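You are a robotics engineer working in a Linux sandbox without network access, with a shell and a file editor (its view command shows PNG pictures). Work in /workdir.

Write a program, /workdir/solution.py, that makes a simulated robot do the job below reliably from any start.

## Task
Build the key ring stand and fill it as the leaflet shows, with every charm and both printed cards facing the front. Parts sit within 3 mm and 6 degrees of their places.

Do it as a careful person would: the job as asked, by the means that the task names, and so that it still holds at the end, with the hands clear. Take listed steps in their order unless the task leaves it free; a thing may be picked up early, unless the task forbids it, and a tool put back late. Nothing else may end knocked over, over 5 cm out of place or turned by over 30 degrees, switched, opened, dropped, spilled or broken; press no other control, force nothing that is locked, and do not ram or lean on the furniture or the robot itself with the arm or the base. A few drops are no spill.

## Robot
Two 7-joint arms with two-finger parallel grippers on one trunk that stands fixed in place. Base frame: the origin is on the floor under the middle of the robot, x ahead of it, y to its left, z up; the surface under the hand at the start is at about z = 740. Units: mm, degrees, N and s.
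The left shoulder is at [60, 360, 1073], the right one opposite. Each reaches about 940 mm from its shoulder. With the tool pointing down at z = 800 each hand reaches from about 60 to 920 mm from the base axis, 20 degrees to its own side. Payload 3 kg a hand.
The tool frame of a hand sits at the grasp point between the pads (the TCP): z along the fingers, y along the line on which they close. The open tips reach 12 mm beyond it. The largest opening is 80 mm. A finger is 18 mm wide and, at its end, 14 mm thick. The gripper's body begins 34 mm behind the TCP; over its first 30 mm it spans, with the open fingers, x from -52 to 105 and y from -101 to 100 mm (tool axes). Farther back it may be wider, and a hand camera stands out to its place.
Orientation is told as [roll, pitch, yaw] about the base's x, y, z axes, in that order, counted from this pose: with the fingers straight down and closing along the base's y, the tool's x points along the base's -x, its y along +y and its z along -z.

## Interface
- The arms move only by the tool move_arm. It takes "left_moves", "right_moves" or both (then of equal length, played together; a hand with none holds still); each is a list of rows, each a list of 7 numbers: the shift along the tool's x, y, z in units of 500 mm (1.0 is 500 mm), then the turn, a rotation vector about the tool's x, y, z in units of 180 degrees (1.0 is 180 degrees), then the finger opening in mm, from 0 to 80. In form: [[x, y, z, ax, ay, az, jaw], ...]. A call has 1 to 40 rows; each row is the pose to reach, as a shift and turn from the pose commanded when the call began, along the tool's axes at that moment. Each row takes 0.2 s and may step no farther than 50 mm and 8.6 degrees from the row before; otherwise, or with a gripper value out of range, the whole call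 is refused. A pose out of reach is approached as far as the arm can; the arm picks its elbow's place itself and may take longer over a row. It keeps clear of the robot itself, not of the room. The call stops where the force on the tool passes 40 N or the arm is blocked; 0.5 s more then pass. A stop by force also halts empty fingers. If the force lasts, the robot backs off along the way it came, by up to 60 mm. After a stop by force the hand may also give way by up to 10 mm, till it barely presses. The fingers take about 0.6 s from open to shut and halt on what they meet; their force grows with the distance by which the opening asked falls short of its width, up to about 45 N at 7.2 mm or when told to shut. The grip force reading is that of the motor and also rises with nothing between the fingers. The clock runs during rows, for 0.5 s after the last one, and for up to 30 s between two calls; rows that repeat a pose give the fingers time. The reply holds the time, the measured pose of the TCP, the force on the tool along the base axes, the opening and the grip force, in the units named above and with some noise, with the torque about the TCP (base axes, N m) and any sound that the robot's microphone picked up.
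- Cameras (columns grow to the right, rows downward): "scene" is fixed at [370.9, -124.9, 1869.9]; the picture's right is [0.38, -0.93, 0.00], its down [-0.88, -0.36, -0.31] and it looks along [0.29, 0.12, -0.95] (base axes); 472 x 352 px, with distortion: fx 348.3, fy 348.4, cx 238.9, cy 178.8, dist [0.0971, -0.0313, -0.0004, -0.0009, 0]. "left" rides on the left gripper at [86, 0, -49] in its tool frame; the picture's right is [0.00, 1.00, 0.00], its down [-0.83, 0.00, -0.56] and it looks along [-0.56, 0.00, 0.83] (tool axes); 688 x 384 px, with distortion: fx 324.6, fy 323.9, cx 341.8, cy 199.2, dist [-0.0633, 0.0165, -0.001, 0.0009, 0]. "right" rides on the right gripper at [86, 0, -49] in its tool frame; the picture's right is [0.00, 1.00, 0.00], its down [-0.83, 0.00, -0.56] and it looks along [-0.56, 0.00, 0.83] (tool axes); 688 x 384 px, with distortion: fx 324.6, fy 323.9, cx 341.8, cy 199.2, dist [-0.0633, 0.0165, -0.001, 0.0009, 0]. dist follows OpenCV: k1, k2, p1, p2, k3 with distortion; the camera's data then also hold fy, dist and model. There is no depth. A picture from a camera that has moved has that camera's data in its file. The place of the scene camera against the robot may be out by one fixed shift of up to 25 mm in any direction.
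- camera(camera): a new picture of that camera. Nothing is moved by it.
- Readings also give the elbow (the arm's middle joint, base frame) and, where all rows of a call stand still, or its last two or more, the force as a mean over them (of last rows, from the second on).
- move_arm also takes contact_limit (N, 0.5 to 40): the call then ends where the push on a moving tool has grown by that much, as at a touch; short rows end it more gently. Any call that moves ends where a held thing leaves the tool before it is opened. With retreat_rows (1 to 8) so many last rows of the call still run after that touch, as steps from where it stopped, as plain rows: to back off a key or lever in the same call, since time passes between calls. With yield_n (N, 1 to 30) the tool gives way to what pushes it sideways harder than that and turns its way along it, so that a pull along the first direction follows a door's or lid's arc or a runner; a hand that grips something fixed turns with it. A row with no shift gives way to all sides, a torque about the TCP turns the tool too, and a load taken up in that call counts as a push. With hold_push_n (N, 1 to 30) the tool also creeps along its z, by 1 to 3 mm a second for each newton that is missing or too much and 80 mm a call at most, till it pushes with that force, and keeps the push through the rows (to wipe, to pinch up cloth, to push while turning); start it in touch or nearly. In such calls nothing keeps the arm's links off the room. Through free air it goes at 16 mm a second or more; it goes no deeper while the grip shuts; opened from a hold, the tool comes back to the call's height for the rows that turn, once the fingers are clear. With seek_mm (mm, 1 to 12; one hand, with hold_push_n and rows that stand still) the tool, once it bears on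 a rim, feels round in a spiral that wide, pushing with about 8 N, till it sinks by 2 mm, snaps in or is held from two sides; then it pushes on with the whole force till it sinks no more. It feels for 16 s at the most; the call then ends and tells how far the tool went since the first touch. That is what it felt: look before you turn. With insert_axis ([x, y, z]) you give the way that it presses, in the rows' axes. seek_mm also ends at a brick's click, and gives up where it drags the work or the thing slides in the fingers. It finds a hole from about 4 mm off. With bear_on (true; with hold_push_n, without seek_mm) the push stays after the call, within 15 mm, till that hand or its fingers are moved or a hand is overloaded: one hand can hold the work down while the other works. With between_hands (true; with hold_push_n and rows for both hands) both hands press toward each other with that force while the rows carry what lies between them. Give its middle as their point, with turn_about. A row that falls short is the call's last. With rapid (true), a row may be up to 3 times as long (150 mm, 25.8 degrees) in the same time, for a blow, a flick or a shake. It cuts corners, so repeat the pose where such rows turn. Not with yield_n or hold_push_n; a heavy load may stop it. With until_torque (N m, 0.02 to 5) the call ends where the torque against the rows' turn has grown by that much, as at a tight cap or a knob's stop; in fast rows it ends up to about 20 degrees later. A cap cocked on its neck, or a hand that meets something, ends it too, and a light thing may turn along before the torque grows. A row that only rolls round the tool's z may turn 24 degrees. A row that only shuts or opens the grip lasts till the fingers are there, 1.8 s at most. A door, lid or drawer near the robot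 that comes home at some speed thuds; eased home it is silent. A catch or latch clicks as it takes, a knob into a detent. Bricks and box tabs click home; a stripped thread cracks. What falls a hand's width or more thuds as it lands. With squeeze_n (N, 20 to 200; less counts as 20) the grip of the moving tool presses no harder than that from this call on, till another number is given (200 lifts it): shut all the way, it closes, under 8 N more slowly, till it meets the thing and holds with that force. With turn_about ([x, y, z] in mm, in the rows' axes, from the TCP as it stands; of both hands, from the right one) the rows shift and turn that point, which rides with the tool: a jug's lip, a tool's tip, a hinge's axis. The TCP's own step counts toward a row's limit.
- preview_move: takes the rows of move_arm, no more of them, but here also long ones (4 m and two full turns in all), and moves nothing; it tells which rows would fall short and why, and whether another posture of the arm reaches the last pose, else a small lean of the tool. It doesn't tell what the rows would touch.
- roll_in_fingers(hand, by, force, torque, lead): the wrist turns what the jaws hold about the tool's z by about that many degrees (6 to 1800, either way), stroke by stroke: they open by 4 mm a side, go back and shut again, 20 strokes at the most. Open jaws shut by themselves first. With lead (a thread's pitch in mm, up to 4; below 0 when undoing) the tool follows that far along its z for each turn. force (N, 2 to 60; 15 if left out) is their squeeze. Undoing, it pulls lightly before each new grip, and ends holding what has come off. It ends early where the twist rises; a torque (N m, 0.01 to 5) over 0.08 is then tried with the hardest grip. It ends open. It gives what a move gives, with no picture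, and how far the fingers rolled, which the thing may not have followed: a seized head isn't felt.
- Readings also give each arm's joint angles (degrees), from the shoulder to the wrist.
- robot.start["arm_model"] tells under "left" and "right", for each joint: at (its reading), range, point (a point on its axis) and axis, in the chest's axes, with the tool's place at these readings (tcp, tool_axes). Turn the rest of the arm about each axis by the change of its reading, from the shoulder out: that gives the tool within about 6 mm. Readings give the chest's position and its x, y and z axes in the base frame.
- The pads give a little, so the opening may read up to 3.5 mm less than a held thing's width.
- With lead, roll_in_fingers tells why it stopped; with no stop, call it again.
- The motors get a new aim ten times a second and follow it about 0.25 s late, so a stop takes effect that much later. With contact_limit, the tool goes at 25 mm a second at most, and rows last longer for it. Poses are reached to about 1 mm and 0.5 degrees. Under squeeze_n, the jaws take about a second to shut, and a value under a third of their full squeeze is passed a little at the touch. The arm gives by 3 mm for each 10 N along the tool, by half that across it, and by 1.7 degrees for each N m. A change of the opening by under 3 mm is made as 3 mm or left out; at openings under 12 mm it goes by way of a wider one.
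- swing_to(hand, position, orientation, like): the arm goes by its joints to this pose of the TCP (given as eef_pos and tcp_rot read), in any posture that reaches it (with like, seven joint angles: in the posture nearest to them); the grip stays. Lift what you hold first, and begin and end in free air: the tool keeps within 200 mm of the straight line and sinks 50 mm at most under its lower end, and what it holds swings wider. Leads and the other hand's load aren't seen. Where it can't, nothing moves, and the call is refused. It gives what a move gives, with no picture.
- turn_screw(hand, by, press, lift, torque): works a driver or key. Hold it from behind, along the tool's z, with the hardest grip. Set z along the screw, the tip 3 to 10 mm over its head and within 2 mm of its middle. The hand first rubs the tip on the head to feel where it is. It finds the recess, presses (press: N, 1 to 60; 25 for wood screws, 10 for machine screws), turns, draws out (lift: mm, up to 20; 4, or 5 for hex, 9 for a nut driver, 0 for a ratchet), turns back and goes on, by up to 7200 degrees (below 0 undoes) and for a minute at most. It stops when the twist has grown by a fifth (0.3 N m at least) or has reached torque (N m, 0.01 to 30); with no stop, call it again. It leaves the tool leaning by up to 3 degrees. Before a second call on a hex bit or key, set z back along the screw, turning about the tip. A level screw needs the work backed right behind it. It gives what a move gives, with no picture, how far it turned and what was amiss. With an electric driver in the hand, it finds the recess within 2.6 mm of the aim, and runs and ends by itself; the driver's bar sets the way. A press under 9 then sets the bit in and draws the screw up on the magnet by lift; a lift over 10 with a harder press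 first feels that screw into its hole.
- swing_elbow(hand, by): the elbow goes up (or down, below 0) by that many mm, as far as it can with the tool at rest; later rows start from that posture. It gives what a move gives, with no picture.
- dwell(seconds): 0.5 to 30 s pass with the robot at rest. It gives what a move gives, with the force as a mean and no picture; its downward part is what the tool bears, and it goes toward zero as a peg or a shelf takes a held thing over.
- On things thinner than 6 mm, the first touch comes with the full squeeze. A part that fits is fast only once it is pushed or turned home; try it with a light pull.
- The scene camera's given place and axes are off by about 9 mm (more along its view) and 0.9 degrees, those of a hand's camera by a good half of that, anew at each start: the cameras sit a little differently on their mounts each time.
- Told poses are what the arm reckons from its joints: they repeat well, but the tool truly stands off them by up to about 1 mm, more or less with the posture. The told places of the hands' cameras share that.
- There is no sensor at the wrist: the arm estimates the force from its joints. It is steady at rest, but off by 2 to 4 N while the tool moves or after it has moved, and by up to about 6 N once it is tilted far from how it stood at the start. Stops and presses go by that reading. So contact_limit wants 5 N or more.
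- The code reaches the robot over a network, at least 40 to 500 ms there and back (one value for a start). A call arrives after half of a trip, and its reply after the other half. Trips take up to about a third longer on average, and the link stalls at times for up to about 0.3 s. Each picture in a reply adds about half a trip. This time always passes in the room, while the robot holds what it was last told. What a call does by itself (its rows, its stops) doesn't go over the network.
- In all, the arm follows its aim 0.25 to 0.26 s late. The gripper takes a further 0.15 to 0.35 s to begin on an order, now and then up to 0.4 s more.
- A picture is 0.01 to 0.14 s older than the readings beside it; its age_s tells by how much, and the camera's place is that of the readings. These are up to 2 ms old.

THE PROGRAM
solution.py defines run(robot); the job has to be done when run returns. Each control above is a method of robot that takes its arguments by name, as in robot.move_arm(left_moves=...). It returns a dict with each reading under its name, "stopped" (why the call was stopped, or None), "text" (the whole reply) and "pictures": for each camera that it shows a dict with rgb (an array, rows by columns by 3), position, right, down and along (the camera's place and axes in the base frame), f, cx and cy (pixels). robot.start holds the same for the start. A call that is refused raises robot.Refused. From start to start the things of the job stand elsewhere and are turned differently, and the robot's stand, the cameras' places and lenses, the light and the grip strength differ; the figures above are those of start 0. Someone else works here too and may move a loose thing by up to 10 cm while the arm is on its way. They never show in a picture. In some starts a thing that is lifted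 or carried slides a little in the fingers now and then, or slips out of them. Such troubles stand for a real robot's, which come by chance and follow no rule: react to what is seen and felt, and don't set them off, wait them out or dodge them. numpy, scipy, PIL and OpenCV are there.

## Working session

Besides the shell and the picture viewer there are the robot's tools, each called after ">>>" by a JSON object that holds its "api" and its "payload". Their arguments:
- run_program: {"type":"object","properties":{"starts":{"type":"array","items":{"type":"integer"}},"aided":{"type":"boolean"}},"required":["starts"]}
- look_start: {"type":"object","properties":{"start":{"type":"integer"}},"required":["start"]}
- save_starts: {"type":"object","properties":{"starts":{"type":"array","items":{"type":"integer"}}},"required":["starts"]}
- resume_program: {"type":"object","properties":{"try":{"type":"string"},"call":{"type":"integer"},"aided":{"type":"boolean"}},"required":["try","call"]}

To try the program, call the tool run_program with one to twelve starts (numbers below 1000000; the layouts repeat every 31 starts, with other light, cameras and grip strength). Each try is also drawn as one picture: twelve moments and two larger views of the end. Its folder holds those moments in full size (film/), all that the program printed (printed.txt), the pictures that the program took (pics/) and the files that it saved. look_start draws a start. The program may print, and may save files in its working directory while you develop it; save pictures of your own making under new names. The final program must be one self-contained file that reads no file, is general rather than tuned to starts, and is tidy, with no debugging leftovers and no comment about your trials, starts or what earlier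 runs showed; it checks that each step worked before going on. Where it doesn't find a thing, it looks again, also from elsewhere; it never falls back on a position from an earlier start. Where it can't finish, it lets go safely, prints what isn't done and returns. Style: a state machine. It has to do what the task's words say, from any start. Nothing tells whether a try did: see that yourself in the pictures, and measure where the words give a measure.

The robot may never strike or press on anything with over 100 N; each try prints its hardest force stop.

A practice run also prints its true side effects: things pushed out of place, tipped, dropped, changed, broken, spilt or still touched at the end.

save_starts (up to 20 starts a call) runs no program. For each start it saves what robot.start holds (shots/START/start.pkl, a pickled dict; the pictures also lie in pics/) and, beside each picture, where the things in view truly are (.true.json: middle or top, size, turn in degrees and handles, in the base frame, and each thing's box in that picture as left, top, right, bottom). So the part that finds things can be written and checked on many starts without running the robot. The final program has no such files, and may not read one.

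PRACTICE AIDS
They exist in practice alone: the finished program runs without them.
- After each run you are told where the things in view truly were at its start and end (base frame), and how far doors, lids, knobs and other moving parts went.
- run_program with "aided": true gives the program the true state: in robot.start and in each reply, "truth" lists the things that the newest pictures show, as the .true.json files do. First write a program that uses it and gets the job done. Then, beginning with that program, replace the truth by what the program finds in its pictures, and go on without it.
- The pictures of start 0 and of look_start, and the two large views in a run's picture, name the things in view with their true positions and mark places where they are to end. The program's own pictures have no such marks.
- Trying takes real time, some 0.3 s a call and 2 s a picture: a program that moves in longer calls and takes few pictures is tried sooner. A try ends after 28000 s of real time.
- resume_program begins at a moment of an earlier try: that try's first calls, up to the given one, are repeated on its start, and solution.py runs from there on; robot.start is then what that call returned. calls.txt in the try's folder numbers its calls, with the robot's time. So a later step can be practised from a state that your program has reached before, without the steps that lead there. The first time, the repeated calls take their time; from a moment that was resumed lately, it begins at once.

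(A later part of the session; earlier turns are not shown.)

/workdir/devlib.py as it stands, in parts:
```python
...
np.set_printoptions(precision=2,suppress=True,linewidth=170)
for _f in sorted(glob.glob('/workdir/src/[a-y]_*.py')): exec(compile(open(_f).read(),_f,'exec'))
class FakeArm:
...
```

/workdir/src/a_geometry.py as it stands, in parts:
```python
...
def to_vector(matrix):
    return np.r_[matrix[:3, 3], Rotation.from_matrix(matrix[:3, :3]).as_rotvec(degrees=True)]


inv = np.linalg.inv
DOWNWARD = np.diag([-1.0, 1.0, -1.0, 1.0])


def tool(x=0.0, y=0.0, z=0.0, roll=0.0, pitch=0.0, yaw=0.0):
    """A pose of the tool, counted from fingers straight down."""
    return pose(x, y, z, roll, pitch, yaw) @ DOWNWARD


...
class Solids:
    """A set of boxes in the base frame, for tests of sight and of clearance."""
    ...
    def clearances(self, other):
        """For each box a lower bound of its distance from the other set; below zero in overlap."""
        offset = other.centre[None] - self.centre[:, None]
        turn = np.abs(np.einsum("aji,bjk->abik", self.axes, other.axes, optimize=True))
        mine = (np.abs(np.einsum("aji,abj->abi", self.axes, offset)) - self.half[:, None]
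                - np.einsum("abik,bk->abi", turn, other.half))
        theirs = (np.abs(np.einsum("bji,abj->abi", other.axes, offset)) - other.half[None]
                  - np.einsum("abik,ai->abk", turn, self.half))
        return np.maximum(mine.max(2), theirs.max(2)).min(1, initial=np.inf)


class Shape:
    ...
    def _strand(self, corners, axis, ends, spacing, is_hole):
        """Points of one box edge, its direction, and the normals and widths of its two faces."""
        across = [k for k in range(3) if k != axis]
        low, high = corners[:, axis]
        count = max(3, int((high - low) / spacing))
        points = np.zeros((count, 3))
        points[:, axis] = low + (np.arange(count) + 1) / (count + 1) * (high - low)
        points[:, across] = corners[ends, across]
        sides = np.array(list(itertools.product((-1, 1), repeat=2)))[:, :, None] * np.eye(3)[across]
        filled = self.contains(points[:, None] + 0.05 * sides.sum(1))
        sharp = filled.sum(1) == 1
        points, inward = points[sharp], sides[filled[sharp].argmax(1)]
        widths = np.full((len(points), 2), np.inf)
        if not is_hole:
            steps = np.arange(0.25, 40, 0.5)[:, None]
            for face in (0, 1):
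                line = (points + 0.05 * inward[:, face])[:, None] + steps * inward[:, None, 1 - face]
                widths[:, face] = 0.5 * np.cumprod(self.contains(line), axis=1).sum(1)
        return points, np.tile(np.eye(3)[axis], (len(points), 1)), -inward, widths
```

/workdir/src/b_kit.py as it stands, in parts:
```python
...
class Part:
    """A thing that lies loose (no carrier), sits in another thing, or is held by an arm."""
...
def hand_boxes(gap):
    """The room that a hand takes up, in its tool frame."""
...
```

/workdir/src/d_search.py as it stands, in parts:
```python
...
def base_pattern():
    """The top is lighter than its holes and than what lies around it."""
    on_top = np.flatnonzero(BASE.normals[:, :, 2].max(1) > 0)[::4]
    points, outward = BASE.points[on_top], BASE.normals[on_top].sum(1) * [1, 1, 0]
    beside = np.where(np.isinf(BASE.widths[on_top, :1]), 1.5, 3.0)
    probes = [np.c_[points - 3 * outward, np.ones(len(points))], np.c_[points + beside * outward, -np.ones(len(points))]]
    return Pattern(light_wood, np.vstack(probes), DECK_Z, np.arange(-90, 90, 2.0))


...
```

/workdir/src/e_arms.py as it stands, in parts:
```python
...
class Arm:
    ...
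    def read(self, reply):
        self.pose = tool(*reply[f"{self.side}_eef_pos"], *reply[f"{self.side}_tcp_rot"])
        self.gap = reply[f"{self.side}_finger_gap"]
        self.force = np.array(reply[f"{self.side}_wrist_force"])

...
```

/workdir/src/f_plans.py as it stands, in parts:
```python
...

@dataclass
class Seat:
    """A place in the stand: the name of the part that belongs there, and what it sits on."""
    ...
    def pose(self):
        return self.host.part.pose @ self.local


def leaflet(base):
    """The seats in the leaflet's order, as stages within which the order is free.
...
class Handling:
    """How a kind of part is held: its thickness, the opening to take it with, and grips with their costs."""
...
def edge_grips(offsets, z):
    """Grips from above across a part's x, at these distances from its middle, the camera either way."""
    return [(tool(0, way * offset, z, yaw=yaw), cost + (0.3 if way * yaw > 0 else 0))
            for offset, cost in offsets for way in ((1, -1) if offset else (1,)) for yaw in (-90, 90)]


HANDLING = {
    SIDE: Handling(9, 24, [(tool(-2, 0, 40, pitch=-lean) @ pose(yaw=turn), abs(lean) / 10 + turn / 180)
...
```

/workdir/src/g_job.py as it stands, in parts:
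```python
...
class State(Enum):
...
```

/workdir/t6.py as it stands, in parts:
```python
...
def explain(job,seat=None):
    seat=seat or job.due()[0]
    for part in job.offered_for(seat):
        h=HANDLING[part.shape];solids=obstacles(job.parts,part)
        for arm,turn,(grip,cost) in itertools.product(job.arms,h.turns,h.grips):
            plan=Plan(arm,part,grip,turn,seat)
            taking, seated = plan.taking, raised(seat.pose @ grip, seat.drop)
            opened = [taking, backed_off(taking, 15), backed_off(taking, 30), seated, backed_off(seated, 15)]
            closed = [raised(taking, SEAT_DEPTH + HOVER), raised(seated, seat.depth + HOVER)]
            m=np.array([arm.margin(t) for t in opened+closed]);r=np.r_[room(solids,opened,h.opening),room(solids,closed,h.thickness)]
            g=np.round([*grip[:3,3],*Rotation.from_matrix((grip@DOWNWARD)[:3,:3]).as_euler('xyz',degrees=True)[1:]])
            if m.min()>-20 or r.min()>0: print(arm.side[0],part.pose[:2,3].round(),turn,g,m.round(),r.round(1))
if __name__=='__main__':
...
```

```bash
cd /workdir && python - <<'E'
s=open('/workdir/t6.py').read()
s=s.replace("if m.min()>-20 or r.min()>0: print(arm.side[0],part.pose[:2,3].round(),turn,g,m.round(),r.round(1))",
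"""if m.min()>-20 and r.min()>-6:
                print(arm.side[0],part.pose[:2,3].round(),turn,g,m.round(),r.round(1))
                k=r.argmin();T=(opened+closed)[k];gap=h.opening if k<5 else h.thickness
                for i,b in enumerate(hand_boxes(gap)):
                    for q in job.parts:
                        if q is part: continue
                        for j,c in enumerate(q.shape.bulk):
                            v=Solids([(T,[b])]).clearances(Solids([(q.pose,[c])]))[0]
                            if v<3: print('     pose',k,'handbox',i,q.name,j,q.pose[:3,3].round(),round(v,1))""")
open('/workdir/t6.py','w').write(s)
E
timeout 200 python t6.py 0 | tail -12
```

```text
   right rail -> rail 3 [   0. -104.    1.    0.   90.] [n12 top859 r13 m178] [n15 top903 r9 m111] 0.5s
   left sign -> sign [  0.   0.  42.   0. -90.] [n13 top1051 r16 m52] [n16 top1029 r10 m15] 0.2s
   left price card -> price card [  0.   0.  30.   0. -90.] [n13 top1037 r22 m12] [n20 top1041 r10 m11] 0.5s
   left yellow -> yellow key ring in row 1 [  0.   0.  54.   0. -90.] [n10 top873 r18 m178] [n10 top923 r10 m185] 0.2s
   left blue -> blue key ring in row 1 [  0.   0.  54.   0. -90.] [n8 top911 r18 m187] [n12 top948 r10 m155] 0.5s
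   left red -> red key ring in row 1 [  0.   0.  54.   0. -90.] [n13 top911 r18 m159] [n17 top948 r10 m124] 0.7s
   left white -> white key ring in row 1 [  0.   0.  54.   0. -90.] [n12 top911 r18 m128] [n16 top948 r10 m89] 0.6s
   left red -> white key ring in row 2 [  0. -11.  54.   0. -90.] [n14 top981 r18 m84] [n14 top976 r9 m41] 0.7s
  TROUBLE no way to put in the red key ring in row 2
r [660. -90.] 0 [  0. -26.  39.  70. -90.] [191. 193. 195. 182. 186. 195. 186.] [ 8.  14.  14.2 -1.9  3.2 20.4 12.5]
     pose 3 handbox 6 white 0 [612. -90. 807.] -1.9
  ops 14 worst room/margin [ 5.5  11.02]
```

```bash
cd /workdir && python - <<'E'
s=open('src/a_geometry.py').read()
old="        return np.maximum(mine.max(2), theirs.max(2)).min(1, initial=np.inf)"
new="""        heights = [(np.abs(solids.axes[:, 2]) * solids.half).sum(1) for solids in (self, other)]
        vertical = np.abs(offset[..., 2]) - np.add.outer(*heights)
        return np.max([mine.max(2), theirs.max(2), vertical], axis=0).min(1, initial=np.inf)"""
assert old in s
open('src/a_geometry.py','w').write(s.replace(old,new))
E
timeout 200 python t6.py 0 | tail -22; timeout 500 python t6.py 1 5 13 16 19 21 28
```

```text
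0 9.6s ['b', 'w', 'y', 'r', 'r', 'y', 'w', 'b', 'w', 'b', 'r', 'y'] [[711.5, -21.5, 769.5, 171.3], [795.8, -319.3, 769.9, 0.1], [702.3, 270.3, 769.2, 0.2], [629.7, -324.5, 773.2, 0.0], [686.6, -324.5, 773.3, 0.0], [528.5, -330.1, 767.7, 0.2]]
   right side -> left side [-2.  0. 40.  0.  0.] [n16 top1060 r7 m34] [n25 top852 r10 m62] 0.1s
  drag right base [-2.  0. 40.  0.  0.] [n1 top840 r7 m117] 50 to [660.  -5.] 0 clear 11 0.6s
   right post -> post [  0. -25. 168.   0.  90.] [n18 top988 r10 m53] [n19 top1025 r10 m31] 0.3s
   right side -> right side [-2.  0. 40.  0.  0.] [n19 top987 r7 m39] [n15 top952 r10 m65] 0.5s
   right rail -> rail 1 [ 0.  0. -6.  0. 90.] [n17 top859 r12 m151] [n18 top940 r10 m146] 0.4s
   right rail -> rail 2 [   0. -104.   -6.    0.   90.] [n20 top951 r12 m145] [n14 top888 r6 m156] 0.6s
   right rail -> rail 3 [   0. -104.    1.    0.   90.] [n12 top859 r13 m178] [n15 top903 r9 m111] 0.3s
   left sign -> sign [  0.   0.  42.   0. -90.] [n13 top1051 r16 m52] [n16 top1029 r10 m15] 0.1s
   left price card -> price card [  0.   0.  30.   0. -90.] [n13 top1037 r22 m12] [n20 top1041 r10 m11] 0.3s
   left yellow -> yellow key ring in row 1 [  0.   0.  54.   0. -90.] [n10 top873 r18 m178] [n10 top923 r10 m185] 0.1s
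   left blue -> blue key ring in row 1 [  0.   0.  54.   0. -90.] [n8 top911 r18 m187] [n12 top948 r10 m155] 0.2s
   left red -> red key ring in row 1 [  0.   0.  54.   0. -90.] [n13 top911 r18 m159] [n17 top948 r10 m124] 0.4s
   left white -> white key ring in row 1 [  0.   0.  54.   0. -90.] [n12 top911 r18 m128] [n16 top948 r10 m89] 0.4s
   left red -> white key ring in row 2 [  0. -11.  54.   0. -90.] [n14 top981 r18 m84] [n14 top976 r9 m41] 0.4s
   right red -> red key ring in row 2 [  0. -26.  39.  70. -90.] [n21 top1056 r14 m195] [n5 top916 r10 m186] 0.1s
   left red -> white key ring in row 2 [  0. -11.  54.   0. -90.] [n13 top1051 r18 m125] [n17 top976 r9 m41] 0.4s
  TROUBLE no way to put in the red key ring in row 3
r [660. -90.] 0 [  0. -26.  39.  70. -90.] [191. 193. 195. 141. 144. 195. 144.] [ 8.  14.  14.2  5.2  8.5 20.4  1.3]
     pose 6 handbox 5 post 1 [742.  -5. 769.] 1.3
  ops 16 worst room/margin [ 5.5  11.02]
1 7.2s ['b', 'w', 'y', 'r', 'r', 'y', 'w', 'b', 'w', 'b', 'r', 'y'] [[734.0, -31.3, 769.7, -0.1], [793.5, -321.1, 769.5, -0.0], [702.2, 269.7, 769.4, -0.2], [684.4, -326.1, 772.9, -0.1], [627.4, -326.0, 772.7, -0.1], [536.2, -67.4, 771.5, -10.6]]
  drag right base [-2.  0. 40.  0.  0.] [n1 top840 r7 m92] 6 to [695.  -5.] 0 clear 18 0.2s
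  TROUBLE no way to put in the red key ring in row 3
r [695. -90.] 0 [  0. -26.  39.  70. -90.] [156. 159. 160. 107. 110. 161. 110.] [ 8.  14.  14.2  5.2  8.5 20.4  1.3]
     pose 6 handbox 5 post 1 [777.  -5. 769.] 1.3
  ops 16 worst room/margin [5.5  5.77]
5 9.1s ['b', 'w', 'y', 'r', 'r', 'y', 'w', 'b', 'w', 'b', 'r', 'y'] [[715.3, 16.0, 769.6, 103.9], [793.4, -269.9, 769.5, 0.0], [700.2, 318.1, 769.6, 0.3], [684.4, -274.9, 772.7, 0.0], [627.5, -274.9, 772.6, -0.0], [526.2, -165.9, 767.2, -0.2]]
  drag left base [  -2.    0.   40.    0. -180.] [n17 top1060 r7 m96] 31 to [670.   0.] 0 clear 11 0.4s
  TROUBLE no way to put in the red key ring in row 3
r [670. -86.] 0 [  0. -26.  39.  70. -90.] [180. 183. 185. 130. 133. 184. 133.] [ 8.  14.  14.2  5.2  8.5 20.4  1.3]
     pose 6 handbox 5 post 1 [752.   0. 769.] 1.3
  ops 16 worst room/margin [ 5.5  13.77]
13 8.2s ['b', 'w', 'y', 'r', 'r', 'y', 'w', 'b', 'w', 'b', 'r', 'y'] [[768.2, 0.5, 769.2, -96.6], [845.7, -268.7, 769.1, 0.1], [751.7, 320.1, 769.2, 0.2], [736.4, -273.7, 772.8, 0.1], [679.6, -273.7, 773.1, 0.1], [617.7, -302.8, 773.0, -8.4]]
  drag left base [-2.  0. 40.  0.  0.] [n14 top1052 r7 m92] 38 to [660.   0.] 0 clear 11 0.4s
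  drag left card rack [  0.   0.  54.   0. -90.] [n13 top1051 r18 m224] 4 to [716.65 320.14] 0 clear 67 0.1s
  TROUBLE no way to put in the red key ring in row 3
r [660. -86.] 0 [  0. -26.  39.  70. -90.] [190. 192. 195. 140. 143. 194. 143.] [ 8.  14.  14.2  5.2  8.5 20.4  1.3]
     pose 6 handbox 5 post 1 [742.   0. 769.] 1.3
  ops 17 worst room/margin [5.5 6.8]
16 8.9s ['b', 'w', 'y', 'r', 'r', 'y', 'w', 'b', 'w', 'b', 'r', 'y'] [[735.7, -29.9, 769.4, 0.0], [796.2, -319.7, 769.2, 0.1], [702.2, 269.9, 768.8, 0.2], [687.1, -324.8, 773.0, 0.1], [634.1, -358.8, 772.9, 3.1], [565.0, -216.1, 772.9, -6.9]]
  drag right base [-2.  0. 40.  0.  0.] [n1 top839 r7 m90] 5 to [715.  -5.] 0 clear 21 0.2s
  drag left card rack [  0.   0.  54.   0. -90.] [n13 top1051 r18 m265] 4 to [667.25 269.87] 0 clear 22 0.1s
  TROUBLE no way to put in the sign
l [780. 320.] 0 [  0.  40.  42.   0. -90.] [ 85.  86.  87.  -8. -11.  87. -12.] [22.  37.  48.2 30.  45.  44.  52. ]
l [780. 320.] 0 [  0.  52.  42.   0. -90.] [85. 86. 87. -4. -6. 87. -8.] [22.  37.  48.2 30.  45.  44.  52. ]
  ops 8 worst room/margin [5.42 5.5 ]
19 7.9s ['b', 'w', 'y', 'r', 'r', 'y', 'w', 'b', 'w', 'b', 'r', 'y'] [[634.4, -64.0, 769.2, 90.2], [794.6, -372.2, 770.0, -0.1], [701.9, 217.5, 769.3, 0.1], [685.4, -377.1, 773.7, 0.0], [628.6, -377.2, 773.9, 0.0], [571.7, -377.1, 774.1, 0.0]]
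  drag right base [-2.  0. 40.  0.  0.] [n1 top840 r7 m87] 32 to [660. -55.] 0 clear 10 0.2s
  TROUBLE no way to put in the red key ring in row 3
r [ 660. -140.] 0 [  0. -26.  39.  70. -90.] [193. 194. 195. 148. 150. 198. 151.] [ 8.  14.  14.2  5.2  8.5 20.4  1.3]
     pose 6 handbox 5 post 1 [742. -55. 769.] 1.3
  ops 16 worst room/margin [5.5  4.39]
21 8.1s ['b', 'w', 'y', 'r', 'r', 'y', 'w', 'b', 'w', 'b', 'r', 'y'] [[713.5, -35.9, 769.3, 173.7], [794.6, -321.9, 769.0, 0.0], [701.5, 273.6, 770.4, 0.4], [685.5, -326.8, 772.6, 0.0], [628.4, -326.9, 772.7, 0.0], [557.5, -358.9, 772.8, 13.0]]
  drag left base [ -2.   0.  40. -10.   0.] [n32 top1060 r7 m5] 54 to [660.   0.] 0 clear 10 0.7s
  TROUBLE no way to put in the red key ring in row 3
r [660. -86.] 0 [  0. -26.  39.  70. -90.] [190. 192. 194. 140. 143. 194. 143.] [ 8.  14.  14.2  5.2  8.5 20.4  1.3]
     pose 6 handbox 5 post 1 [742.   0. 769.] 1.3
  ops 16 worst room/margin [5.5  4.77]
28 7.2s ['b', 'w', 'y', 'r', 'r', 'y', 'w', 'b', 'w', 'b', 'r', 'y'] [[735.9, -26.2, 768.8, -0.1], [795.5, -316.1, 768.4, -0.1], [702.2, 278.3, 770.5, 0.7], [686.3, -321.0, 772.8, -0.1], [629.4, -320.9, 772.8, -0.1], [572.5, -320.8, 772.9, -0.1]]
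  drag right base [-2.  0. 40.  0.  0.] [n1 top839 r7 m89] 10 to [660.   0.] 0 clear 24 0.2s
  TROUBLE no way to put in the red key ring in row 3
r [660. -86.] 0 [  0. -26.  39.  70. -90.] [190. 192. 194. 140. 143. 194. 143.] [ 8.  14.  14.2  5.2  8.5 20.4  1.3]
     pose 6 handbox 5 post 1 [742.   0. 769.] 1.3
  ops 16 worst room/margin [ 5.5  10.41]/workdir/src/c_vision.py:63: RuntimeWarning: invalid value encountered in multiply
  wide_faces = (facing * shape.widths * scale[:, None] > 2.5).all(1)
```

```bash
cd /workdir && python - <<'E'
f=open('src/f_plans.py').read()
old=f[f.index('HANDLING = {'):f.index('@dataclass\nclass Plan:')]
new='''def leaning_grips(*variants):
    """Grips across a part's x with the wrist toward either end of it and the camera on top."""
    return [(tool(0, way * offset, z, pitch=lean, yaw=way * 90), cost)
            for offset, z, lean, cost in variants for way in (1, -1)]


HANDLING = {
    SIDE: Handling(9, 24, [(tool(-2, 0, 40, pitch=-lean) @ pose(yaw=turn), abs(lean) / 10 + turn / 180)
                           for lean in (0, 10, 20, 30, -10) for turn in (0, 180)]),
    POST: Handling(16, 30, [(tool(0, -25, 168, pitch=lean, yaw=90), abs(lean) / 10) for lean in (0, -10, -20, -30, 10)],
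                   turns=(0, 180)),
    RAIL: Handling(26, 38, [(grip, cost + extra) for z, extra in ((-6, 0), (1, 2))
                            for grip, cost in edge_grips([(0, 0), (30, 0.5), (55, 1), (80, 1.5), (104, 2)], z)],
                   turns=(0, 180)),
    SIGN: Handling(2, 14, edge_grips([(0, 0), (20, 0.5), (40, 1)], 42)
                   + leaning_grips((20, 40, 15, 1.5), (40, 40, 30, 2.5))),
    PRICE_CARD: Handling(2, 14, edge_grips([(0, 0), (15, 1)], 30) + leaning_grips((15, 28, 15, 1.5), (18, 26, 30, 2.5))),
    KEY_RING: Handling(2, 14, edge_grips([(0, 0), (11, 0.5)], 54) + leaning_grips((26.5, 39, 70, 2), (27, 28, 76, 2))),
}


'''
open('src/f_plans.py','w').write(f.replace(old,new))
s=open('src/a_geometry.py').read()
s=s.replace("widths = np.full((len(points), 2), np.inf)","widths = np.full((len(points), 2), ENDLESS)").replace("inv = np.linalg.inv\n","inv = np.linalg.inv\nENDLESS = 1e6\n")
open('src/a_geometry.py','w').write(s)
s=open('src/d_search.py').read()
s=s.replace("np.isinf(BASE.widths[on_top, :1])","BASE.widths[on_top, :1] == ENDLESS")
open('src/d_search.py','w').write(s)
E
timeout 200 python t6.py 0 | tail -16; timeout 500 python t6.py  13 16
```

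```text
   right rail -> rail 1 [ 0.  0. -6.  0. 90.] [n17 top859 r12 m151] [n18 top940 r10 m146] 0.5s
   right rail -> rail 2 [   0. -104.   -6.    0.   90.] [n20 top951 r12 m145] [n14 top888 r6 m156] 0.7s
   right rail -> rail 3 [   0. -104.    1.    0.   90.] [n12 top859 r13 m178] [n15 top903 r9 m111] 0.4s
   left sign -> sign [  0.   0.  42.   0. -90.] [n13 top1051 r16 m52] [n16 top1029 r10 m15] 0.1s
   left price card -> price card [  0.   0.  30.   0. -90.] [n13 top1037 r22 m12] [n20 top1041 r10 m11] 0.4s
   left yellow -> yellow key ring in row 1 [  0.   0.  54.   0. -90.] [n10 top873 r18 m178] [n10 top923 r10 m185] 0.2s
   left blue -> blue key ring in row 1 [  0.   0.  54.   0. -90.] [n8 top911 r18 m187] [n12 top948 r10 m155] 0.3s
   left red -> red key ring in row 1 [  0.   0.  54.   0. -90.] [n13 top911 r18 m159] [n17 top948 r10 m124] 0.5s
   left white -> white key ring in row 1 [  0.   0.  54.   0. -90.] [n12 top911 r18 m128] [n16 top948 r10 m89] 0.5s
   left red -> white key ring in row 2 [  0. -11.  54.   0. -90.] [n14 top981 r18 m84] [n14 top976 r9 m41] 0.6s
   right red -> red key ring in row 2 [  0. -26.  39.  70. -90.] [n21 top1056 r14 m195] [n5 top916 r10 m186] 0.1s
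   left red -> white key ring in row 2 [  0. -11.  54.   0. -90.] [n13 top1051 r18 m125] [n17 top976 r9 m41] 0.5s
  TROUBLE no way to put in the red key ring in row 3
r [660. -90.] 0 [  0. -26.  39.  70. -90.] [191. 193. 195. 141. 144. 195. 144.] [ 8.  14.  14.2  5.2  8.5 20.4  1.3]
     pose 6 handbox 5 post 1 [742.  -5. 769.] 1.3
  ops 16 worst room/margin [ 5.5  11.02]
13 7.2s ['b', 'w', 'y', 'r', 'r', 'y', 'w', 'b', 'w', 'b', 'r', 'y'] [[768.2, 0.5, 769.2, -96.6], [845.7, -268.7, 769.1, 0.1], [751.7, 320.1, 769.2, 0.2], [736.4, -273.7, 772.8, 0.1], [679.6, -273.7, 773.1, 0.1], [617.7, -302.8, 773.0, -8.4]]
  drag left base [-2.  0. 40.  0.  0.] [n14 top1052 r7 m92] 38 to [660.   0.] 0 clear 11 0.3s
  drag left card rack [  0.   0.  54.   0. -90.] [n13 top1051 r18 m224] 4 to [716.65 320.14] 0 clear 67 0.1s
  TROUBLE no way to put in the red key ring in row 3
r [660. -86.] 0 [  0. -26.  39.  70. -90.] [190. 192. 195. 140. 143. 194. 143.] [ 8.  14.  14.2  5.2  8.5 20.4  1.3]
     pose 6 handbox 5 post 1 [742.   0. 769.] 1.3
  ops 17 worst room/margin [5.5 6.8]
16 9.0s ['b', 'w', 'y', 'r', 'r', 'y', 'w', 'b', 'w', 'b', 'r', 'y'] [[735.7, -29.9, 769.4, 0.0], [796.2, -319.7, 769.2, 0.1], [702.2, 269.9, 768.8, 0.2], [687.1, -324.8, 773.0, 0.1], [634.1, -358.8, 772.9, 3.1], [565.0, -216.1, 772.9, -6.9]]
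  drag right base [-2.  0. 40.  0.  0.] [n1 top839 r7 m90] 5 to [715.  -5.] 0 clear 21 0.2s
  TROUBLE no way to put in the red key ring in row 3
r [715. -90.] 0 [  0. -26.  39.  70. -90.] [137. 139. 141.  87.  90. 141.  90.] [ 8.  14.  14.2  5.2  8.5 20.4  1.3]
     pose 6 handbox 5 post 1 [797.  -5. 769.] 1.3
  ops 16 worst room/margin [5.42 4.42]
```

```bash
cd /workdir && sed -i 's/if m.min()>-20 and r.min()>-6:/if m.min()>-20 and r.min()>-19:/' t6.py && timeout 200 python t6.py 0 | tail -22
```

```text
   right side -> left side [-2.  0. 40.  0.  0.] [n16 top1060 r7 m34] [n25 top852 r10 m62] 0.2s
  drag right base [-2.  0. 40.  0.  0.] [n1 top840 r7 m117] 50 to [660.  -5.] 0 clear 11 1.0s
   right post -> post [  0. -25. 168.   0.  90.] [n18 top988 r10 m53] [n19 top1025 r10 m31] 0.2s
   right side -> right side [-2.  0. 40.  0.  0.] [n19 top987 r7 m39] [n15 top952 r10 m65] 0.3s
   right rail -> rail 1 [ 0.  0. -6.  0. 90.] [n17 top859 r12 m151] [n18 top940 r10 m146] 0.4s
   right rail -> rail 2 [   0. -104.   -6.    0.   90.] [n20 top951 r12 m145] [n14 top888 r6 m156] 0.5s
   right rail -> rail 3 [   0. -104.    1.    0.   90.] [n12 top859 r13 m178] [n15 top903 r9 m111] 0.2s
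   left sign -> sign [  0.   0.  42.   0. -90.] [n13 top1051 r16 m52] [n16 top1029 r10 m15] 0.1s
   left price card -> price card [  0.   0.  30.   0. -90.] [n13 top1037 r22 m12] [n20 top1041 r10 m11] 0.3s
   left yellow -> yellow key ring in row 1 [  0.   0.  54.   0. -90.] [n10 top873 r18 m178] [n10 top923 r10 m185] 0.1s
   left blue -> blue key ring in row 1 [  0.   0.  54.   0. -90.] [n8 top911 r18 m187] [n12 top948 r10 m155] 0.3s
   left red -> red key ring in row 1 [  0.   0.  54.   0. -90.] [n13 top911 r18 m159] [n17 top948 r10 m124] 0.4s
   left white -> white key ring in row 1 [  0.   0.  54.   0. -90.] [n12 top911 r18 m128] [n16 top948 r10 m89] 0.5s
   left red -> white key ring in row 2 [  0. -11.  54.   0. -90.] [n14 top981 r18 m84] [n14 top976 r9 m41] 0.5s
   right red -> red key ring in row 2 [  0. -26.  39.  70. -90.] [n21 top1056 r14 m195] [n5 top916 r10 m186] 0.1s
   left red -> white key ring in row 2 [  0. -11.  54.   0. -90.] [n13 top1051 r18 m125] [n17 top976 r9 m41] 0.7s
  TROUBLE no way to put in the red key ring in row 3
r [660. -90.] 0 [  0. -26.  39.  70. -90.] [191. 193. 195. 141. 144. 195. 144.] [ 8.  14.  14.2  5.2  8.5 20.4  1.3]
     pose 6 handbox 5 post 1 [742.  -5. 769.] 1.3
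r [660. -90.] 0 [  0. -27.  28.  76. -90.] [184. 186. 188. 137. 140. 189. 141.] [  8.   14.   14.  -11.8   3.2  14.    3.4]
     pose 3 handbox 7 rail 0 [708.  -5. 863.] -11.8
  ops 16 worst room/margin [ 5.5  11.02]
```

```bash
cd /workdir && sed -i 's/leaning_grips((26.5, 39, 70, 2), (27, 28, 76, 2))/leaning_grips((27, 39, 70, 2))/' src/f_plans.py && timeout 200 python t6.py 0 | tail -14; timeout 500 python t6.py 1 5 13 16 19 21 28
```

```text
   left red -> red key ring in row 1 [  0.   0.  54.   0. -90.] [n13 top911 r18 m159] [n17 top948 r10 m124] 0.5s
   left white -> white key ring in row 1 [  0.   0.  54.   0. -90.] [n12 top911 r18 m128] [n16 top948 r10 m89] 0.4s
   left red -> white key ring in row 2 [  0. -11.  54.   0. -90.] [n14 top981 r18 m84] [n14 top976 r9 m41] 0.6s
   right red -> red key ring in row 2 [  0. -27.  39.  70. -90.] [n21 top1056 r15 m195] [n5 top916 r10 m186] 0.1s
   left red -> white key ring in row 2 [  0. -11.  54.   0. -90.] [n13 top1051 r18 m125] [n17 top976 r9 m41] 0.6s
   right red -> red key ring in row 3 [  0. -27.  39.  70. -90.] [n21 top1056 r15 m195] [n7 top964 r2 m144] 0.3s
   left white -> white key ring in row 3 [  0. -11.  54.   0. -90.] [n13 top1051 r18 m199] [n18 top1004 r8 m4] 0.6s
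   left white -> white key ring in row 2 [  0. -11.  54.   0. -90.] [n17 top1037 r11 m6] [n18 top1031 r9 m30] 0.8s
   left blue -> blue key ring in row 2 [ 0. 27. 39. 70. 90.] [n42 top1009 r12 m35] [n13 top916 r10 m142] 0.4s
   left blue -> yellow key ring in row 2 [  0.  11.  54.   0. -90.] [n37 top924 r18 m117] [n10 top951 r10 m113] 0.5s
   left blue -> blue key ring in row 3 [ 0. 27. 39. 70. 90.] [n34 top919 r14 m149] [n7 top964 r2 m142] 0.3s
   left yellow -> yellow key ring in row 3 [  0.  11.  54.   0. -90.] [n36 top912 r9 m147] [n10 top959 r10 m99] 0.1s
   left yellow -> yellow key ring in row 2 [  0.  11.  54.   0. -90.] [n13 top967 r13 m98] [n13 top951 r10 m122] 0.4s
  ops 24 worst room/margin [1.76 4.19]
1 8.8s ['b', 'w', 'y', 'r', 'r', 'y', 'w', 'b', 'w', 'b', 'r', 'y'] [[734.0, -31.3, 769.7, -0.1], [793.5, -321.1, 769.5, -0.0], [702.2, 269.7, 769.4, -0.2], [684.4, -326.1, 772.9, -0.1], [627.4, -326.0, 772.7, -0.1], [536.2, -67.4, 771.5, -10.6]]
  drag right base [-2.  0. 40.  0.  0.] [n1 top840 r7 m92] 6 to [695.  -5.] 0 clear 18 0.2s
  ops 25 worst room/margin [1.76 7.46]
5 8.3s ['b', 'w', 'y', 'r', 'r', 'y', 'w', 'b', 'w', 'b', 'r', 'y'] [[715.3, 16.0, 769.6, 103.9], [793.4, -269.9, 769.5, 0.0], [700.2, 318.1, 769.6, 0.3], [684.4, -274.9, 772.7, 0.0], [627.5, -274.9, 772.6, -0.0], [526.2, -165.9, 767.2, -0.2]]
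  drag left base [  -2.    0.   40.    0. -180.] [n17 top1060 r7 m96] 31 to [670.   0.] 0 clear 11 0.4s
  ops 25 worst room/margin [ 1.76 13.77]
13 9.1s ['b', 'w', 'y', 'r', 'r', 'y', 'w', 'b', 'w', 'b', 'r', 'y'] [[768.2, 0.5, 769.2, -96.6], [845.7, -268.7, 769.1, 0.1], [751.7, 320.1, 769.2, 0.2], [736.4, -273.7, 772.8, 0.1], [679.6, -273.7, 773.1, 0.1], [617.7, -302.8, 773.0, -8.4]]
  drag left base [-2.  0. 40.  0.  0.] [n14 top1052 r7 m92] 38 to [660.   0.] 0 clear 11 0.4s
  drag left card rack [  0.   0.  54.   0. -90.] [n13 top1051 r18 m224] 4 to [716.65 320.14] 0 clear 67 0.1s
  ops 25 worst room/margin [1.76 4.01]
16 7.6s ['b', 'w', 'y', 'r', 'r', 'y', 'w', 'b', 'w', 'b', 'r', 'y'] [[735.7, -29.9, 769.4, 0.0], [796.2, -319.7, 769.2, 0.1], [702.2, 269.9, 768.8, 0.2], [687.1, -324.8, 773.0, 0.1], [634.1, -358.8, 772.9, 3.1], [565.0, -216.1, 772.9, -6.9]]
  drag right base [-2.  0. 40.  0.  0.] [n1 top839 r7 m90] 5 to [715.  -5.] 0 clear 21 0.1s
  ops 25 worst room/margin [1.76 4.42]
19 6.8s ['b', 'w', 'y', 'r', 'r', 'y', 'w', 'b', 'w', 'b', 'r', 'y'] [[634.4, -64.0, 769.2, 90.2], [794.6, -372.2, 770.0, -0.1], [701.9, 217.5, 769.3, 0.1], [685.4, -377.1, 773.7, 0.0], [628.6, -377.2, 773.9, 0.0], [571.7, -377.1, 774.1, 0.0]]
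  drag right base [-2.  0. 40.  0.  0.] [n1 top840 r7 m87] 32 to [660. -55.] 0 clear 10 0.2s
  ops 25 worst room/margin [1.76 4.26]
21 6.8s ['b', 'w', 'y', 'r', 'r', 'y', 'w', 'b', 'w', 'b', 'r', 'y'] [[713.5, -35.9, 769.3, 173.7], [794.6, -321.9, 769.0, 0.0], [701.5, 273.6, 770.4, 0.4], [685.5, -326.8, 772.6, 0.0], [628.4, -326.9, 772.7, 0.0], [557.5, -358.9, 772.8, 13.0]]
  drag left base [ -2.   0.  40. -10.   0.] [n32 top1060 r7 m5] 54 to [660.   0.] 0 clear 10 0.5s
  ops 24 worst room/margin [1.76 4.77]
28 6.9s ['b', 'w', 'y', 'r', 'r', 'y', 'w', 'b', 'w', 'b', 'r', 'y'] [[735.9, -26.2, 768.8, -0.1], [795.5, -316.1, 768.4, -0.1], [702.2, 278.3, 770.5, 0.7], [686.3, -321.0, 772.8, -0.1], [629.4, -320.9, 772.8, -0.1], [572.5, -320.8, 772.9, -0.1]]
  drag right base [-2.  0. 40.  0.  0.] [n1 top839 r7 m89] 10 to [660.   0.] 0 clear 24 0.2s
  ops 24 worst room/margin [1.76 5.35]
```

```bash
cd /workdir && cat head.py dev_tail_survey.py; ls runs runs/011_start0; head -20 runs/011_start0/calls.txt
```

```text
import numpy as np, cv2, time, pickle
from scipy.spatial.transform import Rotation as Rot
R0=np.diag([-1.,1.,-1.])
def rpy(r,p,y): return Rot.from_euler('xyz',[r,p,y],degrees=True).as_matrix()@R0
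class Arm:
    def __init__(s,robot,side):
        s.r=robot;s.side=side;s.e=np.array([0,0,60. if side=='right' else -60.]);s.take(robot.start);s.p=s.mp.copy();s.e=s.me.copy();s.jaw=robot.start[side+'_finger_gap']
        s.jaw=min(80,max(0,s.jaw))
    def take(s,rep):
        s.rep=rep;s.mp=np.array(rep[s.side+'_eef_pos']);e=np.array(rep[s.side+'_tcp_rot'])
        mid=60 if s.side=='right' else -60
        e[2]=(e[2]-mid+180)%360-180+mid; s.me=e; s.F=np.array(rep[s.side+'_wrist_force']); s.gap=rep[s.side+'_finger_gap']
    def go(s,p=None,e=None,jaw=None,step=45,hold=0,**kw):
        p=s.p if p is None else np.array(p,float);e=s.e if e is None else np.array(e,float);jaw=s.jaw if jaw is None else jaw
        n=int(max(1,np.ceil(np.linalg.norm(p-s.p)/step),np.ceil(np.linalg.norm(e-s.e)/8)))
        Rs=rpy(*s.e);rows=[]
        for k in range(1,n+1):
            rv=Rot.from_matrix(Rs.T@rpy(*(s.e+(e-s.e)*k/n))).as_rotvec(degrees=True)
            rows.append([*(Rs.T@(p-s.p)*k/n/500),*(rv/180),jaw])
        rows+= [rows[-1]]*hold
        rep=s.r.move_arm(**{s.side+'_moves':[[float(v) for v in r] for r in rows]},**kw)
        s.take(rep);s.jaw=jaw
        if rep['stopped'] or 'out of reach' in rep['text']: print('STOP',rep['stopped'],[l for l in rep['text'].split('\n') if 'reach' in l]);s.p=s.mp.copy();s.e=s.me.copy()
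        else: s.p=p.copy();s.e=e.copy()
        return rep
    def vp(s,target,dist,e):
        return np.array(target,float)-rpy(*e)@(np.array([86,0,-49.])+np.array([-.5625,0,.8268])*dist)
    def pic(s): return s.r.camera(camera=s.side)
def run(robot):
    log=[robot.start]
    L=Arm(robot,'left');R=Arm(robot,'right')
    def both(pl,el,pr,er):
        n=int(max(np.ceil(np.linalg.norm(np.array(p)-s.p)/45) for s,p in ((L,pl),(R,pr))))
        n=int(max(1,n,*(np.ceil(np.linalg.norm(np.array(e)-s.e)/8) for s,e in ((L,el),(R,er)))))
        mv={}
        for s,p,e in ((L,pl,el),(R,pr,er)):
            p=np.array(p,float);e=np.array(e,float);Rs=rpy(*s.e);rows=[]
            for k in range(1,n+1):
                rv=Rot.from_matrix(Rs.T@rpy(*(s.e+(e-s.e)*k/n))).as_rotvec(degrees=True)
                rows.append([float(v) for v in (*(Rs.T@(p-s.p)*k/n/500),*(rv/180),12)])
            mv[s.side+'_moves']=rows+[rows[-1]];s.p=p;s.e=e
        r=robot.move_arm(**mv)
        if r['stopped'] or 'reach' in r['text']: print(r['text'])
        log.append(L.pic());log.append(R.pic())
    both([540,250,1040],[0,0,0],[540,-290,1040],[0,0,0])
    for y in (70,-10,-90,-170):
        both([690,150,1010],[0,0,y],[690,-200,1010],[0,0,-y])
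    pickle.dump(log,open('log.pkl','wb'))
runs:
002_start1
005_start1
006_start1
007_start15
008_start15
009_start15
009_start23
010_start9
011_start0
011_start1
011_start13
011_start16
011_start19
011_start21
011_start28
011_start5

runs/011_start0:
calls.txt
film
film.png
log.pkl
pics
printed.txt
solution.py
1 1.8 s move_arm
2 2.0 s camera
3 2.2 s camera
4 4.9 s move_arm
5 5.1 s camera
6 5.4 s camera
7 8.3 s move_arm
8 8.5 s camera
9 8.7 s camera
10 11.7 s move_arm
11 11.8 s camera
12 12.3 s camera
13 15.2 s move_arm
14 15.4 s camera
15 15.7 s camera
```

```bash
cd /workdir && df -h . | tail -1; ls -la runs/011_start0/pics | head -20; du -sh runs; python - <<'E'
import pickle,cv2,numpy as np
log=pickle.load(open('runs/011_start0/log.pkl','rb'))
print(log[1].keys());print(log[1]['text'][:600])
import glob
fs=sorted(glob.glob('runs/011_start0/pics/*.png'));print(fs)
a=log[1]['pictures']['left']['rgb']
for f in fs:
    b=cv2.imread(f)[:,:,::-1]
    if b.shape==a.shape: print(f,np.abs(a.astype(int)-b).mean())
E
```

```text
/dev/vda        252G  1.8G   80G   3% /
total 5076
drwxr-xr-x 2 agent agent   4096 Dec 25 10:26 .
drwxr-xr-x 4 agent agent   4096 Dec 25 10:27 ..
-rw-r--r-- 1 agent agent    271 Jan  1  1970 000_left.json
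-rw-r--r-- 1 agent agent 402217 Jan  1  1970 000_left.png
-rw-r--r-- 1 agent agent    274 Jan  1  1970 000_right.json
-rw-r--r-- 1 agent agent 409790 Jan  1  1970 000_right.png
-rw-r--r-- 1 agent agent    277 Jan  1  1970 000_scene.json
-rw-r--r-- 1 agent agent 243648 Jan  1  1970 000_scene.png
-rw-r--r-- 1 agent agent    272 Jan  1  1970 002_left.json
-rw-r--r-- 1 agent agent 399739 Jan  1  1970 002_left.png
-rw-r--r-- 1 agent agent    274 Jan  1  1970 003_right.json
-rw-r--r-- 1 agent agent 404431 Jan  1  1970 003_right.png
-rw-r--r-- 1 agent agent    270 Jan  1  1970 005_left.json
-rw-r--r-- 1 agent agent 417003 Jan  1  1970 005_left.png
-rw-r--r-- 1 agent agent    276 Jan  1  1970 007_right.json
-rw-r--r-- 1 agent agent 411476 Jan  1  1970 007_right.png
-rw-r--r-- 1 agent agent    276 Jan  1  1970 009_left.json
-rw-r--r-- 1 agent agent 409784 Jan  1  1970 009_left.png
-rw-r--r-- 1 agent agent    275 Jan  1  1970 010_right.json
281M	runs
dict_keys(['stopped', 'text', 'taken', 'pictures'])
taken
['runs/011_start0/pics/000_left.png', 'runs/011_start0/pics/000_right.png', 'runs/011_start0/pics/000_scene.png', 'runs/011_start0/pics/002_left.png', 'runs/011_start0/pics/003_right.png', 'runs/011_start0/pics/005_left.png', 'runs/011_start0/pics/007_right.png', 'runs/011_start0/pics/009_left.png', 'runs/011_start0/pics/010_right.png', 'runs/011_start0/pics/013_left.png', 'runs/011_start0/pics/014_right.png', 'runs/011_start0/pics/016_left.png', 'runs/011_start0/pics/017_right.png']
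runs/011_start0/pics/000_left.png 25.260482275516797
runs/011_start0/pics/000_right.png 35.01930414244186
runs/011_start0/pics/002_left.png 0.0
runs/011_start0/pics/003_right.png 35.26176417151163
runs/011_start0/pics/005_left.png 27.967624555878555
runs/011_start0/pics/007_right.png 33.65780568677326
runs/011_start0/pics/009_left.png 30.314492237968345
runs/011_start0/pics/010_right.png 36.149086018249356
runs/011_start0/pics/013_left.png 31.26696241117571
runs/011_start0/pics/014_right.png 38.04666555636305
runs/011_start0/pics/016_left.png 37.72327574895026
runs/011_start0/pics/017_right.png 39.556563660771964
```

```bash
cd /workdir && cat > dev_tail.py <<'E'


# ================= development wrapper =================
import pickle as _pickle, base64 as _b64, time as _time, traceback as _tb
np.set_printoptions(precision=2, suppress=True, linewidth=200)
_SHAPES = {k: v for k, v in globals().items() if isinstance(v, Shape)}
class _Logged:
    def __init__(s, robot, start):
        s.robot, s.start, s.log, s.t = robot, start, [('start', None, start)], 0
        s.Refused = robot.Refused
    def __getattr__(s, name):
        def call(**k):
            r = getattr(s.robot, name)(**k); s.log.append((name, k, r)); s.t = r.get('time', s.t)
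            if name != 'camera':
                side = [a for a in ('left', 'right') if a + '_moves' in k] or [k.get('hand', 'left')]
                a = side[0]; rows = k.get(a + '_moves', [])
                snd = [l for l in r['text'].split('\n') if 'sound' in l.lower() or 'reach' in l.lower()]
                print(f"    #{len(s.log)-1+_OFFSET} {s.t:.0f}s {name[:4]} {''.join(x[0] for x in side)} n{len(rows)}", np.array(r[a + '_eef_pos']), 'F', np.array(r[a + '_wrist_force']).round(1),
                      'gap', r[a + '_finger_gap'], r[a + '_grasp_force'], r['stopped'] or '', *snd)
            else:
                print(f"    #{len(s.log)-1+_OFFSET} cam {k['camera']}")
            return r
        return call
def _snapshot(job):
    def ref(c):
        if c is None: return None
        for a in job.arms:
            if c is a.grasp: return a.side
        return job.parts.index(c)
    simple = {k: v for k, v in vars(job).items() if isinstance(v, (int, float, bool, str, np.ndarray, type(None)))}
    return dict(parts=[(p.name, [k for k, v in _SHAPES.items() if v is p.shape][0], p.local, ref(p.carrier), p.lean) for p in job.parts],
                seats=[ref(s.part) for s in job.seats], simple=simple,
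                arms=[{k: v for k, v in vars(a).items() if isinstance(v, (int, float, np.ndarray))} for a in job.arms])
def _restore(job, snap):
    job.parts = [Part(n, _SHAPES[s], np.eye(4)) for n, s, *_ in snap['parts']]
    for p, (n, s, local, c, lean) in zip(job.parts, snap['parts']):
        p.local, p.lean, p.carrier = local, lean, None if c is None else job.parts[c]
    vars(job).update(snap['simple'])
    job.base = job.parts[0]; job.rack = [p for p in job.parts if p.shape is RACK][0]
    job.stages = leaflet(job.base); job.seats = sum(job.stages, [])
    for s, k in zip(job.seats, snap['seats']): s.part = None if k is None else job.parts[k]
    for a, d in zip(job.arms, snap['arms']): vars(a).update(d)
_fit, _support = fit, support
def fit(pictures, parts, doubts, *a, **k):
    before = {p: p.pose for p in doubts}
    r = _fit(pictures, parts, doubts, *a, **k)
    if _VERBOSE[0]:
        for p in doubts: print('      fit', p.name, to_vector(inv(before[p]) @ p.pose))
    return r
def support(pictures, parts, wanted, *a, **k):
    r = _support(pictures, parts, wanted, *a, **k)
    if _VERBOSE[0]: print('      support', wanted[0].name, np.round(r, 2))
    return r
_VERBOSE = [False]; _OFFSET = 0; _RESUME = None; _STOP_AFTER = None; _HOOK = None
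#CONFIG
def run(robot):
    global _OFFSET
    snaps = {}
    res = _pickle.loads(_b64.b64decode(_RESUME)) if _RESUME else None
    R = _Logged(robot, res['start'] if res else robot.start)
    job = Job(R)
    if res:
        _restore(job, res['snap']); _OFFSET = res['call']
    count = [0]
    for st in State:
        def wrap(name, f):
            def g():
                if name == 'survey' and res and not snaps:
                    return State.CHOOSE
                _VERBOSE[0] = name != 'survey'
                if name == 'choose':
                    try: snaps[len(R.log) - 1 + _OFFSET] = _snapshot(job)
                    except Exception as e: print('no snapshot', e)
                    count[0] += 1
                    if _STOP_AFTER and count[0] > _STOP_AFTER: return None
                print(f"  [{name}]")
                r = f()
                if name == 'choose' and r is State.TAKE:
                    p = job.plan
                    print(f"PLAN @{len(R.log)-1+_OFFSET}", p.arm.side, p.part.name, '->', p.seat.label if p.seat else 'drag',
                          np.round([*p.grip[:3, 3], *Rotation.from_matrix((p.grip @ DOWNWARD)[:3, :3]).as_euler('xyz', degrees=True)[1:]]))
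                return r
            return g
        setattr(job, st.value, wrap(st.value, getattr(job, st.value)))
    if _HOOK: _HOOK(job, R)
    try:
        job.run()
    except Exception:
        print(_tb.format_exc())
    finally:
        if not getattr(robot, 'replay', False):
            _pickle.dump(dict(log=R.log, snaps=snaps, offset=_OFFSET, resumed=res), open('log.pkl', 'wb'))
        print('END', R.t)
    return job
E
cat > mk.py <<'E'
"""mk.py [final] | [stop N] [resume RUNDIR CALL] [hook FILE]"""
import sys,glob,pickle,base64
src=''.join(open(f).read() for f in sorted(glob.glob('/workdir/src/[a-y]_*.py')))
a=sys.argv[1:]
if 'final' not in a:
    cfg=''
    if 'stop' in a: cfg+=f"_STOP_AFTER = {a[a.index('stop')+1]}\n"
    if 'hook' in a: cfg+=open(a[a.index('hook')+1]).read()+'\n'
    if 'resume' in a:
        d,c=a[a.index('resume')+1:][:2];L=pickle.load(open(d+'/log.pkl','rb'))
        print('snapshots at',list(L['snaps']))
        st=dict(L['log'][0][2]);st['pictures']={k:{kk:vv for kk,vv in v.items() if kk!='rgb'} for k,v in st['pictures'].items()}
        cfg+='_RESUME = %r\n'%base64.b64encode(pickle.dumps(dict(start=st,snap=L['snaps'][int(c)],call=int(c)))).decode()
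    src+=open('/workdir/dev_tail.py').read().replace('#CONFIG\n',cfg)
open('/workdir/solution.py','w').write(src)
E
python mk.py stop 7 && python -c "import solution"
```

```text
(no output)
```

>>> {"api": "run_program", "payload": {"starts": [0]}}

```text
start 0: the program ran to its end; ended at 74 s after 46 calls; force stops 0; side effects: di side0 is still touched; picture: runs/012_start0/film.png
truly, at the start (base frame, mm): key ring stand base middle [711.0, -22.0, 759.0], turned 81.0 degrees; stepped side middle [795.0, -230.0, 802.0], turned -90.0 degrees; stepped side middle [795.0, -300.0, 802.0], turned -90.0 degrees; slotted rail middle [533.0, -331.0, 757.0], turned 90.0 degrees; slotted rail middle [629.0, -325.0, 761.0], turned -90.0 degrees; slotted rail middle [686.0, -325.0, 761.0], turned -90.0 degrees; carded pig key ring middle [659.0, 238.0, 791.0], turned -90.0 degrees; carded pig key ring middle [584.0, 302.0, 791.0], turned -90.0 degrees; carded pig key ring middle [734.0, 366.0, 791.0], turned -90.0 degrees; carded bear key ring middle [584.0, 174.0, 791.0], turned -90.0 degrees; carded bear key ring middle [734.0, 238.0, 791.0], turned -90.0 degrees; carded bear key ring middle [659.0, 366.0, 791.0], turned -90.0 degrees; carded cat key ring middle [584.0, 366.0, 791.0], turned -90.0 degrees; carded cat key ring middle [659.0, 174.0, 791.0], turned -90.0 degrees; carded cat key ring middle [734.0, 302.0, 791.0], turned -90.0 degrees; carded frog key ring middle [659.0, 302.0, 791.0], turned -90.0 degrees
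truly, at the end (base frame, mm): key ring stand base middle [711.0, -22.0, 759.0], turned 81.0 degrees; stepped side middle [441.0, -380.0, 1054.0], turned -90.0 degrees; stepped side middle [795.0, -300.0, 802.0], turned -90.0 degrees; slotted rail middle [533.0, -331.0, 757.0], turned 90.0 degrees; slotted rail middle [629.0, -325.0, 761.0], turned -90.0 degrees; slotted rail middle [686.0, -325.0, 761.0], turned -90.0 degrees; carded pig key ring middle [659.0, 238.0, 791.0], turned -90.0 degrees; carded pig key ring middle [584.0, 302.0, 791.0], turned -90.0 degrees; carded pig key ring middle [734.0, 366.0, 791.0], turned -90.0 degrees; carded bear key ring middle [584.0, 174.0, 791.0], turned -90.0 degrees; carded bear key ring middle [734.0, 238.0, 791.0], turned -90.0 degrees; carded bear key ring middle [659.0, 366.0, 791.0], turned -90.0 degrees; carded cat key ring middle [584.0, 366.0, 791.0], turned -90.0 degrees; carded cat key ring middle [659.0, 174.0, 791.0], turned -90.0 degrees; carded cat key ring middle [734.0, 302.0, 791.0], turned -90.0 degrees; carded frog key ring middle [659.0, 302.0, 791.0], turned -90.0 degrees
] F [-0.9 -0.5 -0.3] gap 8.4 44.8 
  [set_in]
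    #22 43s move r n25 [ 700.6 -105.2  831.6] F [-0.9 -1.  -0.6] gap 8.4 44.8 
    #23 cam right
      fit base [-0.17  0.27  0.59 -0.19 -0.19 -0.08]
      support base 0.84
      fit grasp [ 0.04  1.36  0.27  0.11 -0.57  0.03]
    #24 44s move r n1 [ 700.7 -103.7  824.2] F [ 0.  -1.   0.8] gap 8.4 44.5 
    #25 46s move r n5 [ 701.5 -105.5  820.2] F [-2.9 -2.2  5.7] gap 8.4 45.0 
    #26 47s move r n1 [ 700.3 -104.5  824.6] F [-0.8 -0.8 -0.2] gap 8.4 44.9 
    #27 48s move r n1 [ 699.9 -103.6  824.6] F [-0.4 -1.6 -0.5] gap 8.4 45.1 
    #28 50s move r n5 [ 700.5 -105.4  819.6] F [-2.  -2.7  6.6] gap 8.4 45.5 
    #29 50s move r n1 [ 699.8 -104.7  824.2] F [ 0.2 -0.7 -0.8] gap 8.4 45.1 
    #30 51s move r n1 [ 701.8 -103.7  824.2] F [-0.9 -1.2  0.2] gap 8.4 44.6 
    #31 53s move r n5 [ 701.9 -105.5  820.1] F [-2.5 -2.   7.8] gap 8.4 44.5 
    #32 54s move r n1 [ 701.3 -104.8  824. ] F [-0.9  0.1 -0.1] gap 8.4 45.3 
    #33 55s move r n1 [ 700.5 -105.4  824.4] F [-1.2  0.3  0.5] gap 8.4 45.1 
    #34 56s move r n5 [ 700.8 -105.7  819.6] F [-2.1 -1.6  6.9] gap 8.4 44.5 
    #35 57s move r n1 [ 700.6 -105.7  824.3] F [-0.4 -0.6  0.1] gap 8.4 44.5 
    #36 58s move r n1 [ 700.9 -103.3  824.1] F [-1.2 -1.9 -0.5] gap 8.4 44.8 
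    #37 60s move r n5 [ 701.6 -103.   820.8] F [-1.6 -2.7  7. ] gap 8.4 44.5 
    #38 61s move r n1 [ 701.4 -103.2  824.1] F [ 0.1 -1.4 -1.8] gap 8.4 44.8 
    #39 62s move r n1 [ 699.  -104.   824.3] F [ 0.6 -2.1 -0.7] gap 8.4 45.0 
    #40 64s move r n5 [ 699.4 -105.1  819.5] F [-1.3 -3.4  4.6] gap 8.4 44.6 
    #41 64s move r n1 [ 698.8 -104.3  824.3] F [-0.6 -0.8 -0.7] gap 8.4 44.8 
    #42 65s move r n1 [ 702.9 -104.3  824.3] F [-0.2 -1.3 -1.2] gap 8.4 45.3 
    #43 67s move r n5 [ 702.9 -105.   820.3] F [-3.4 -2.4  5.2] gap 8.4 44.8 
    #44 68s move r n1 [ 702.9 -105.3  824.1] F [-0.6 -0.4 -1. ] gap 8.4 44.8 
set_in: the left side does not go in
  [finish]
    #45 69s move l n1 [ 439.6  380.1 1059.7] F [-0.5  0.1  0.3] gap 14.4 0.2 
    #46 74s move r n23 [ 440.7 -380.2 1059.6] F [-0.6 -0.6 -1.8] gap 8.4 45.3 
not done: right side, left side, post, rail 1, rail 2, rail 3, sign, price card, yellow key ring in row 1, blue key ring in row 1, red key ring in row 1, white key ring in row 1, red key ring in row 2, red key ring in row 3, white key ring in row 3, white key ring in row 2, blue key ring in row 2, blue key ring in row 3, yellow key ring in row 3, yellow key ring in row 2
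END 74.0
```

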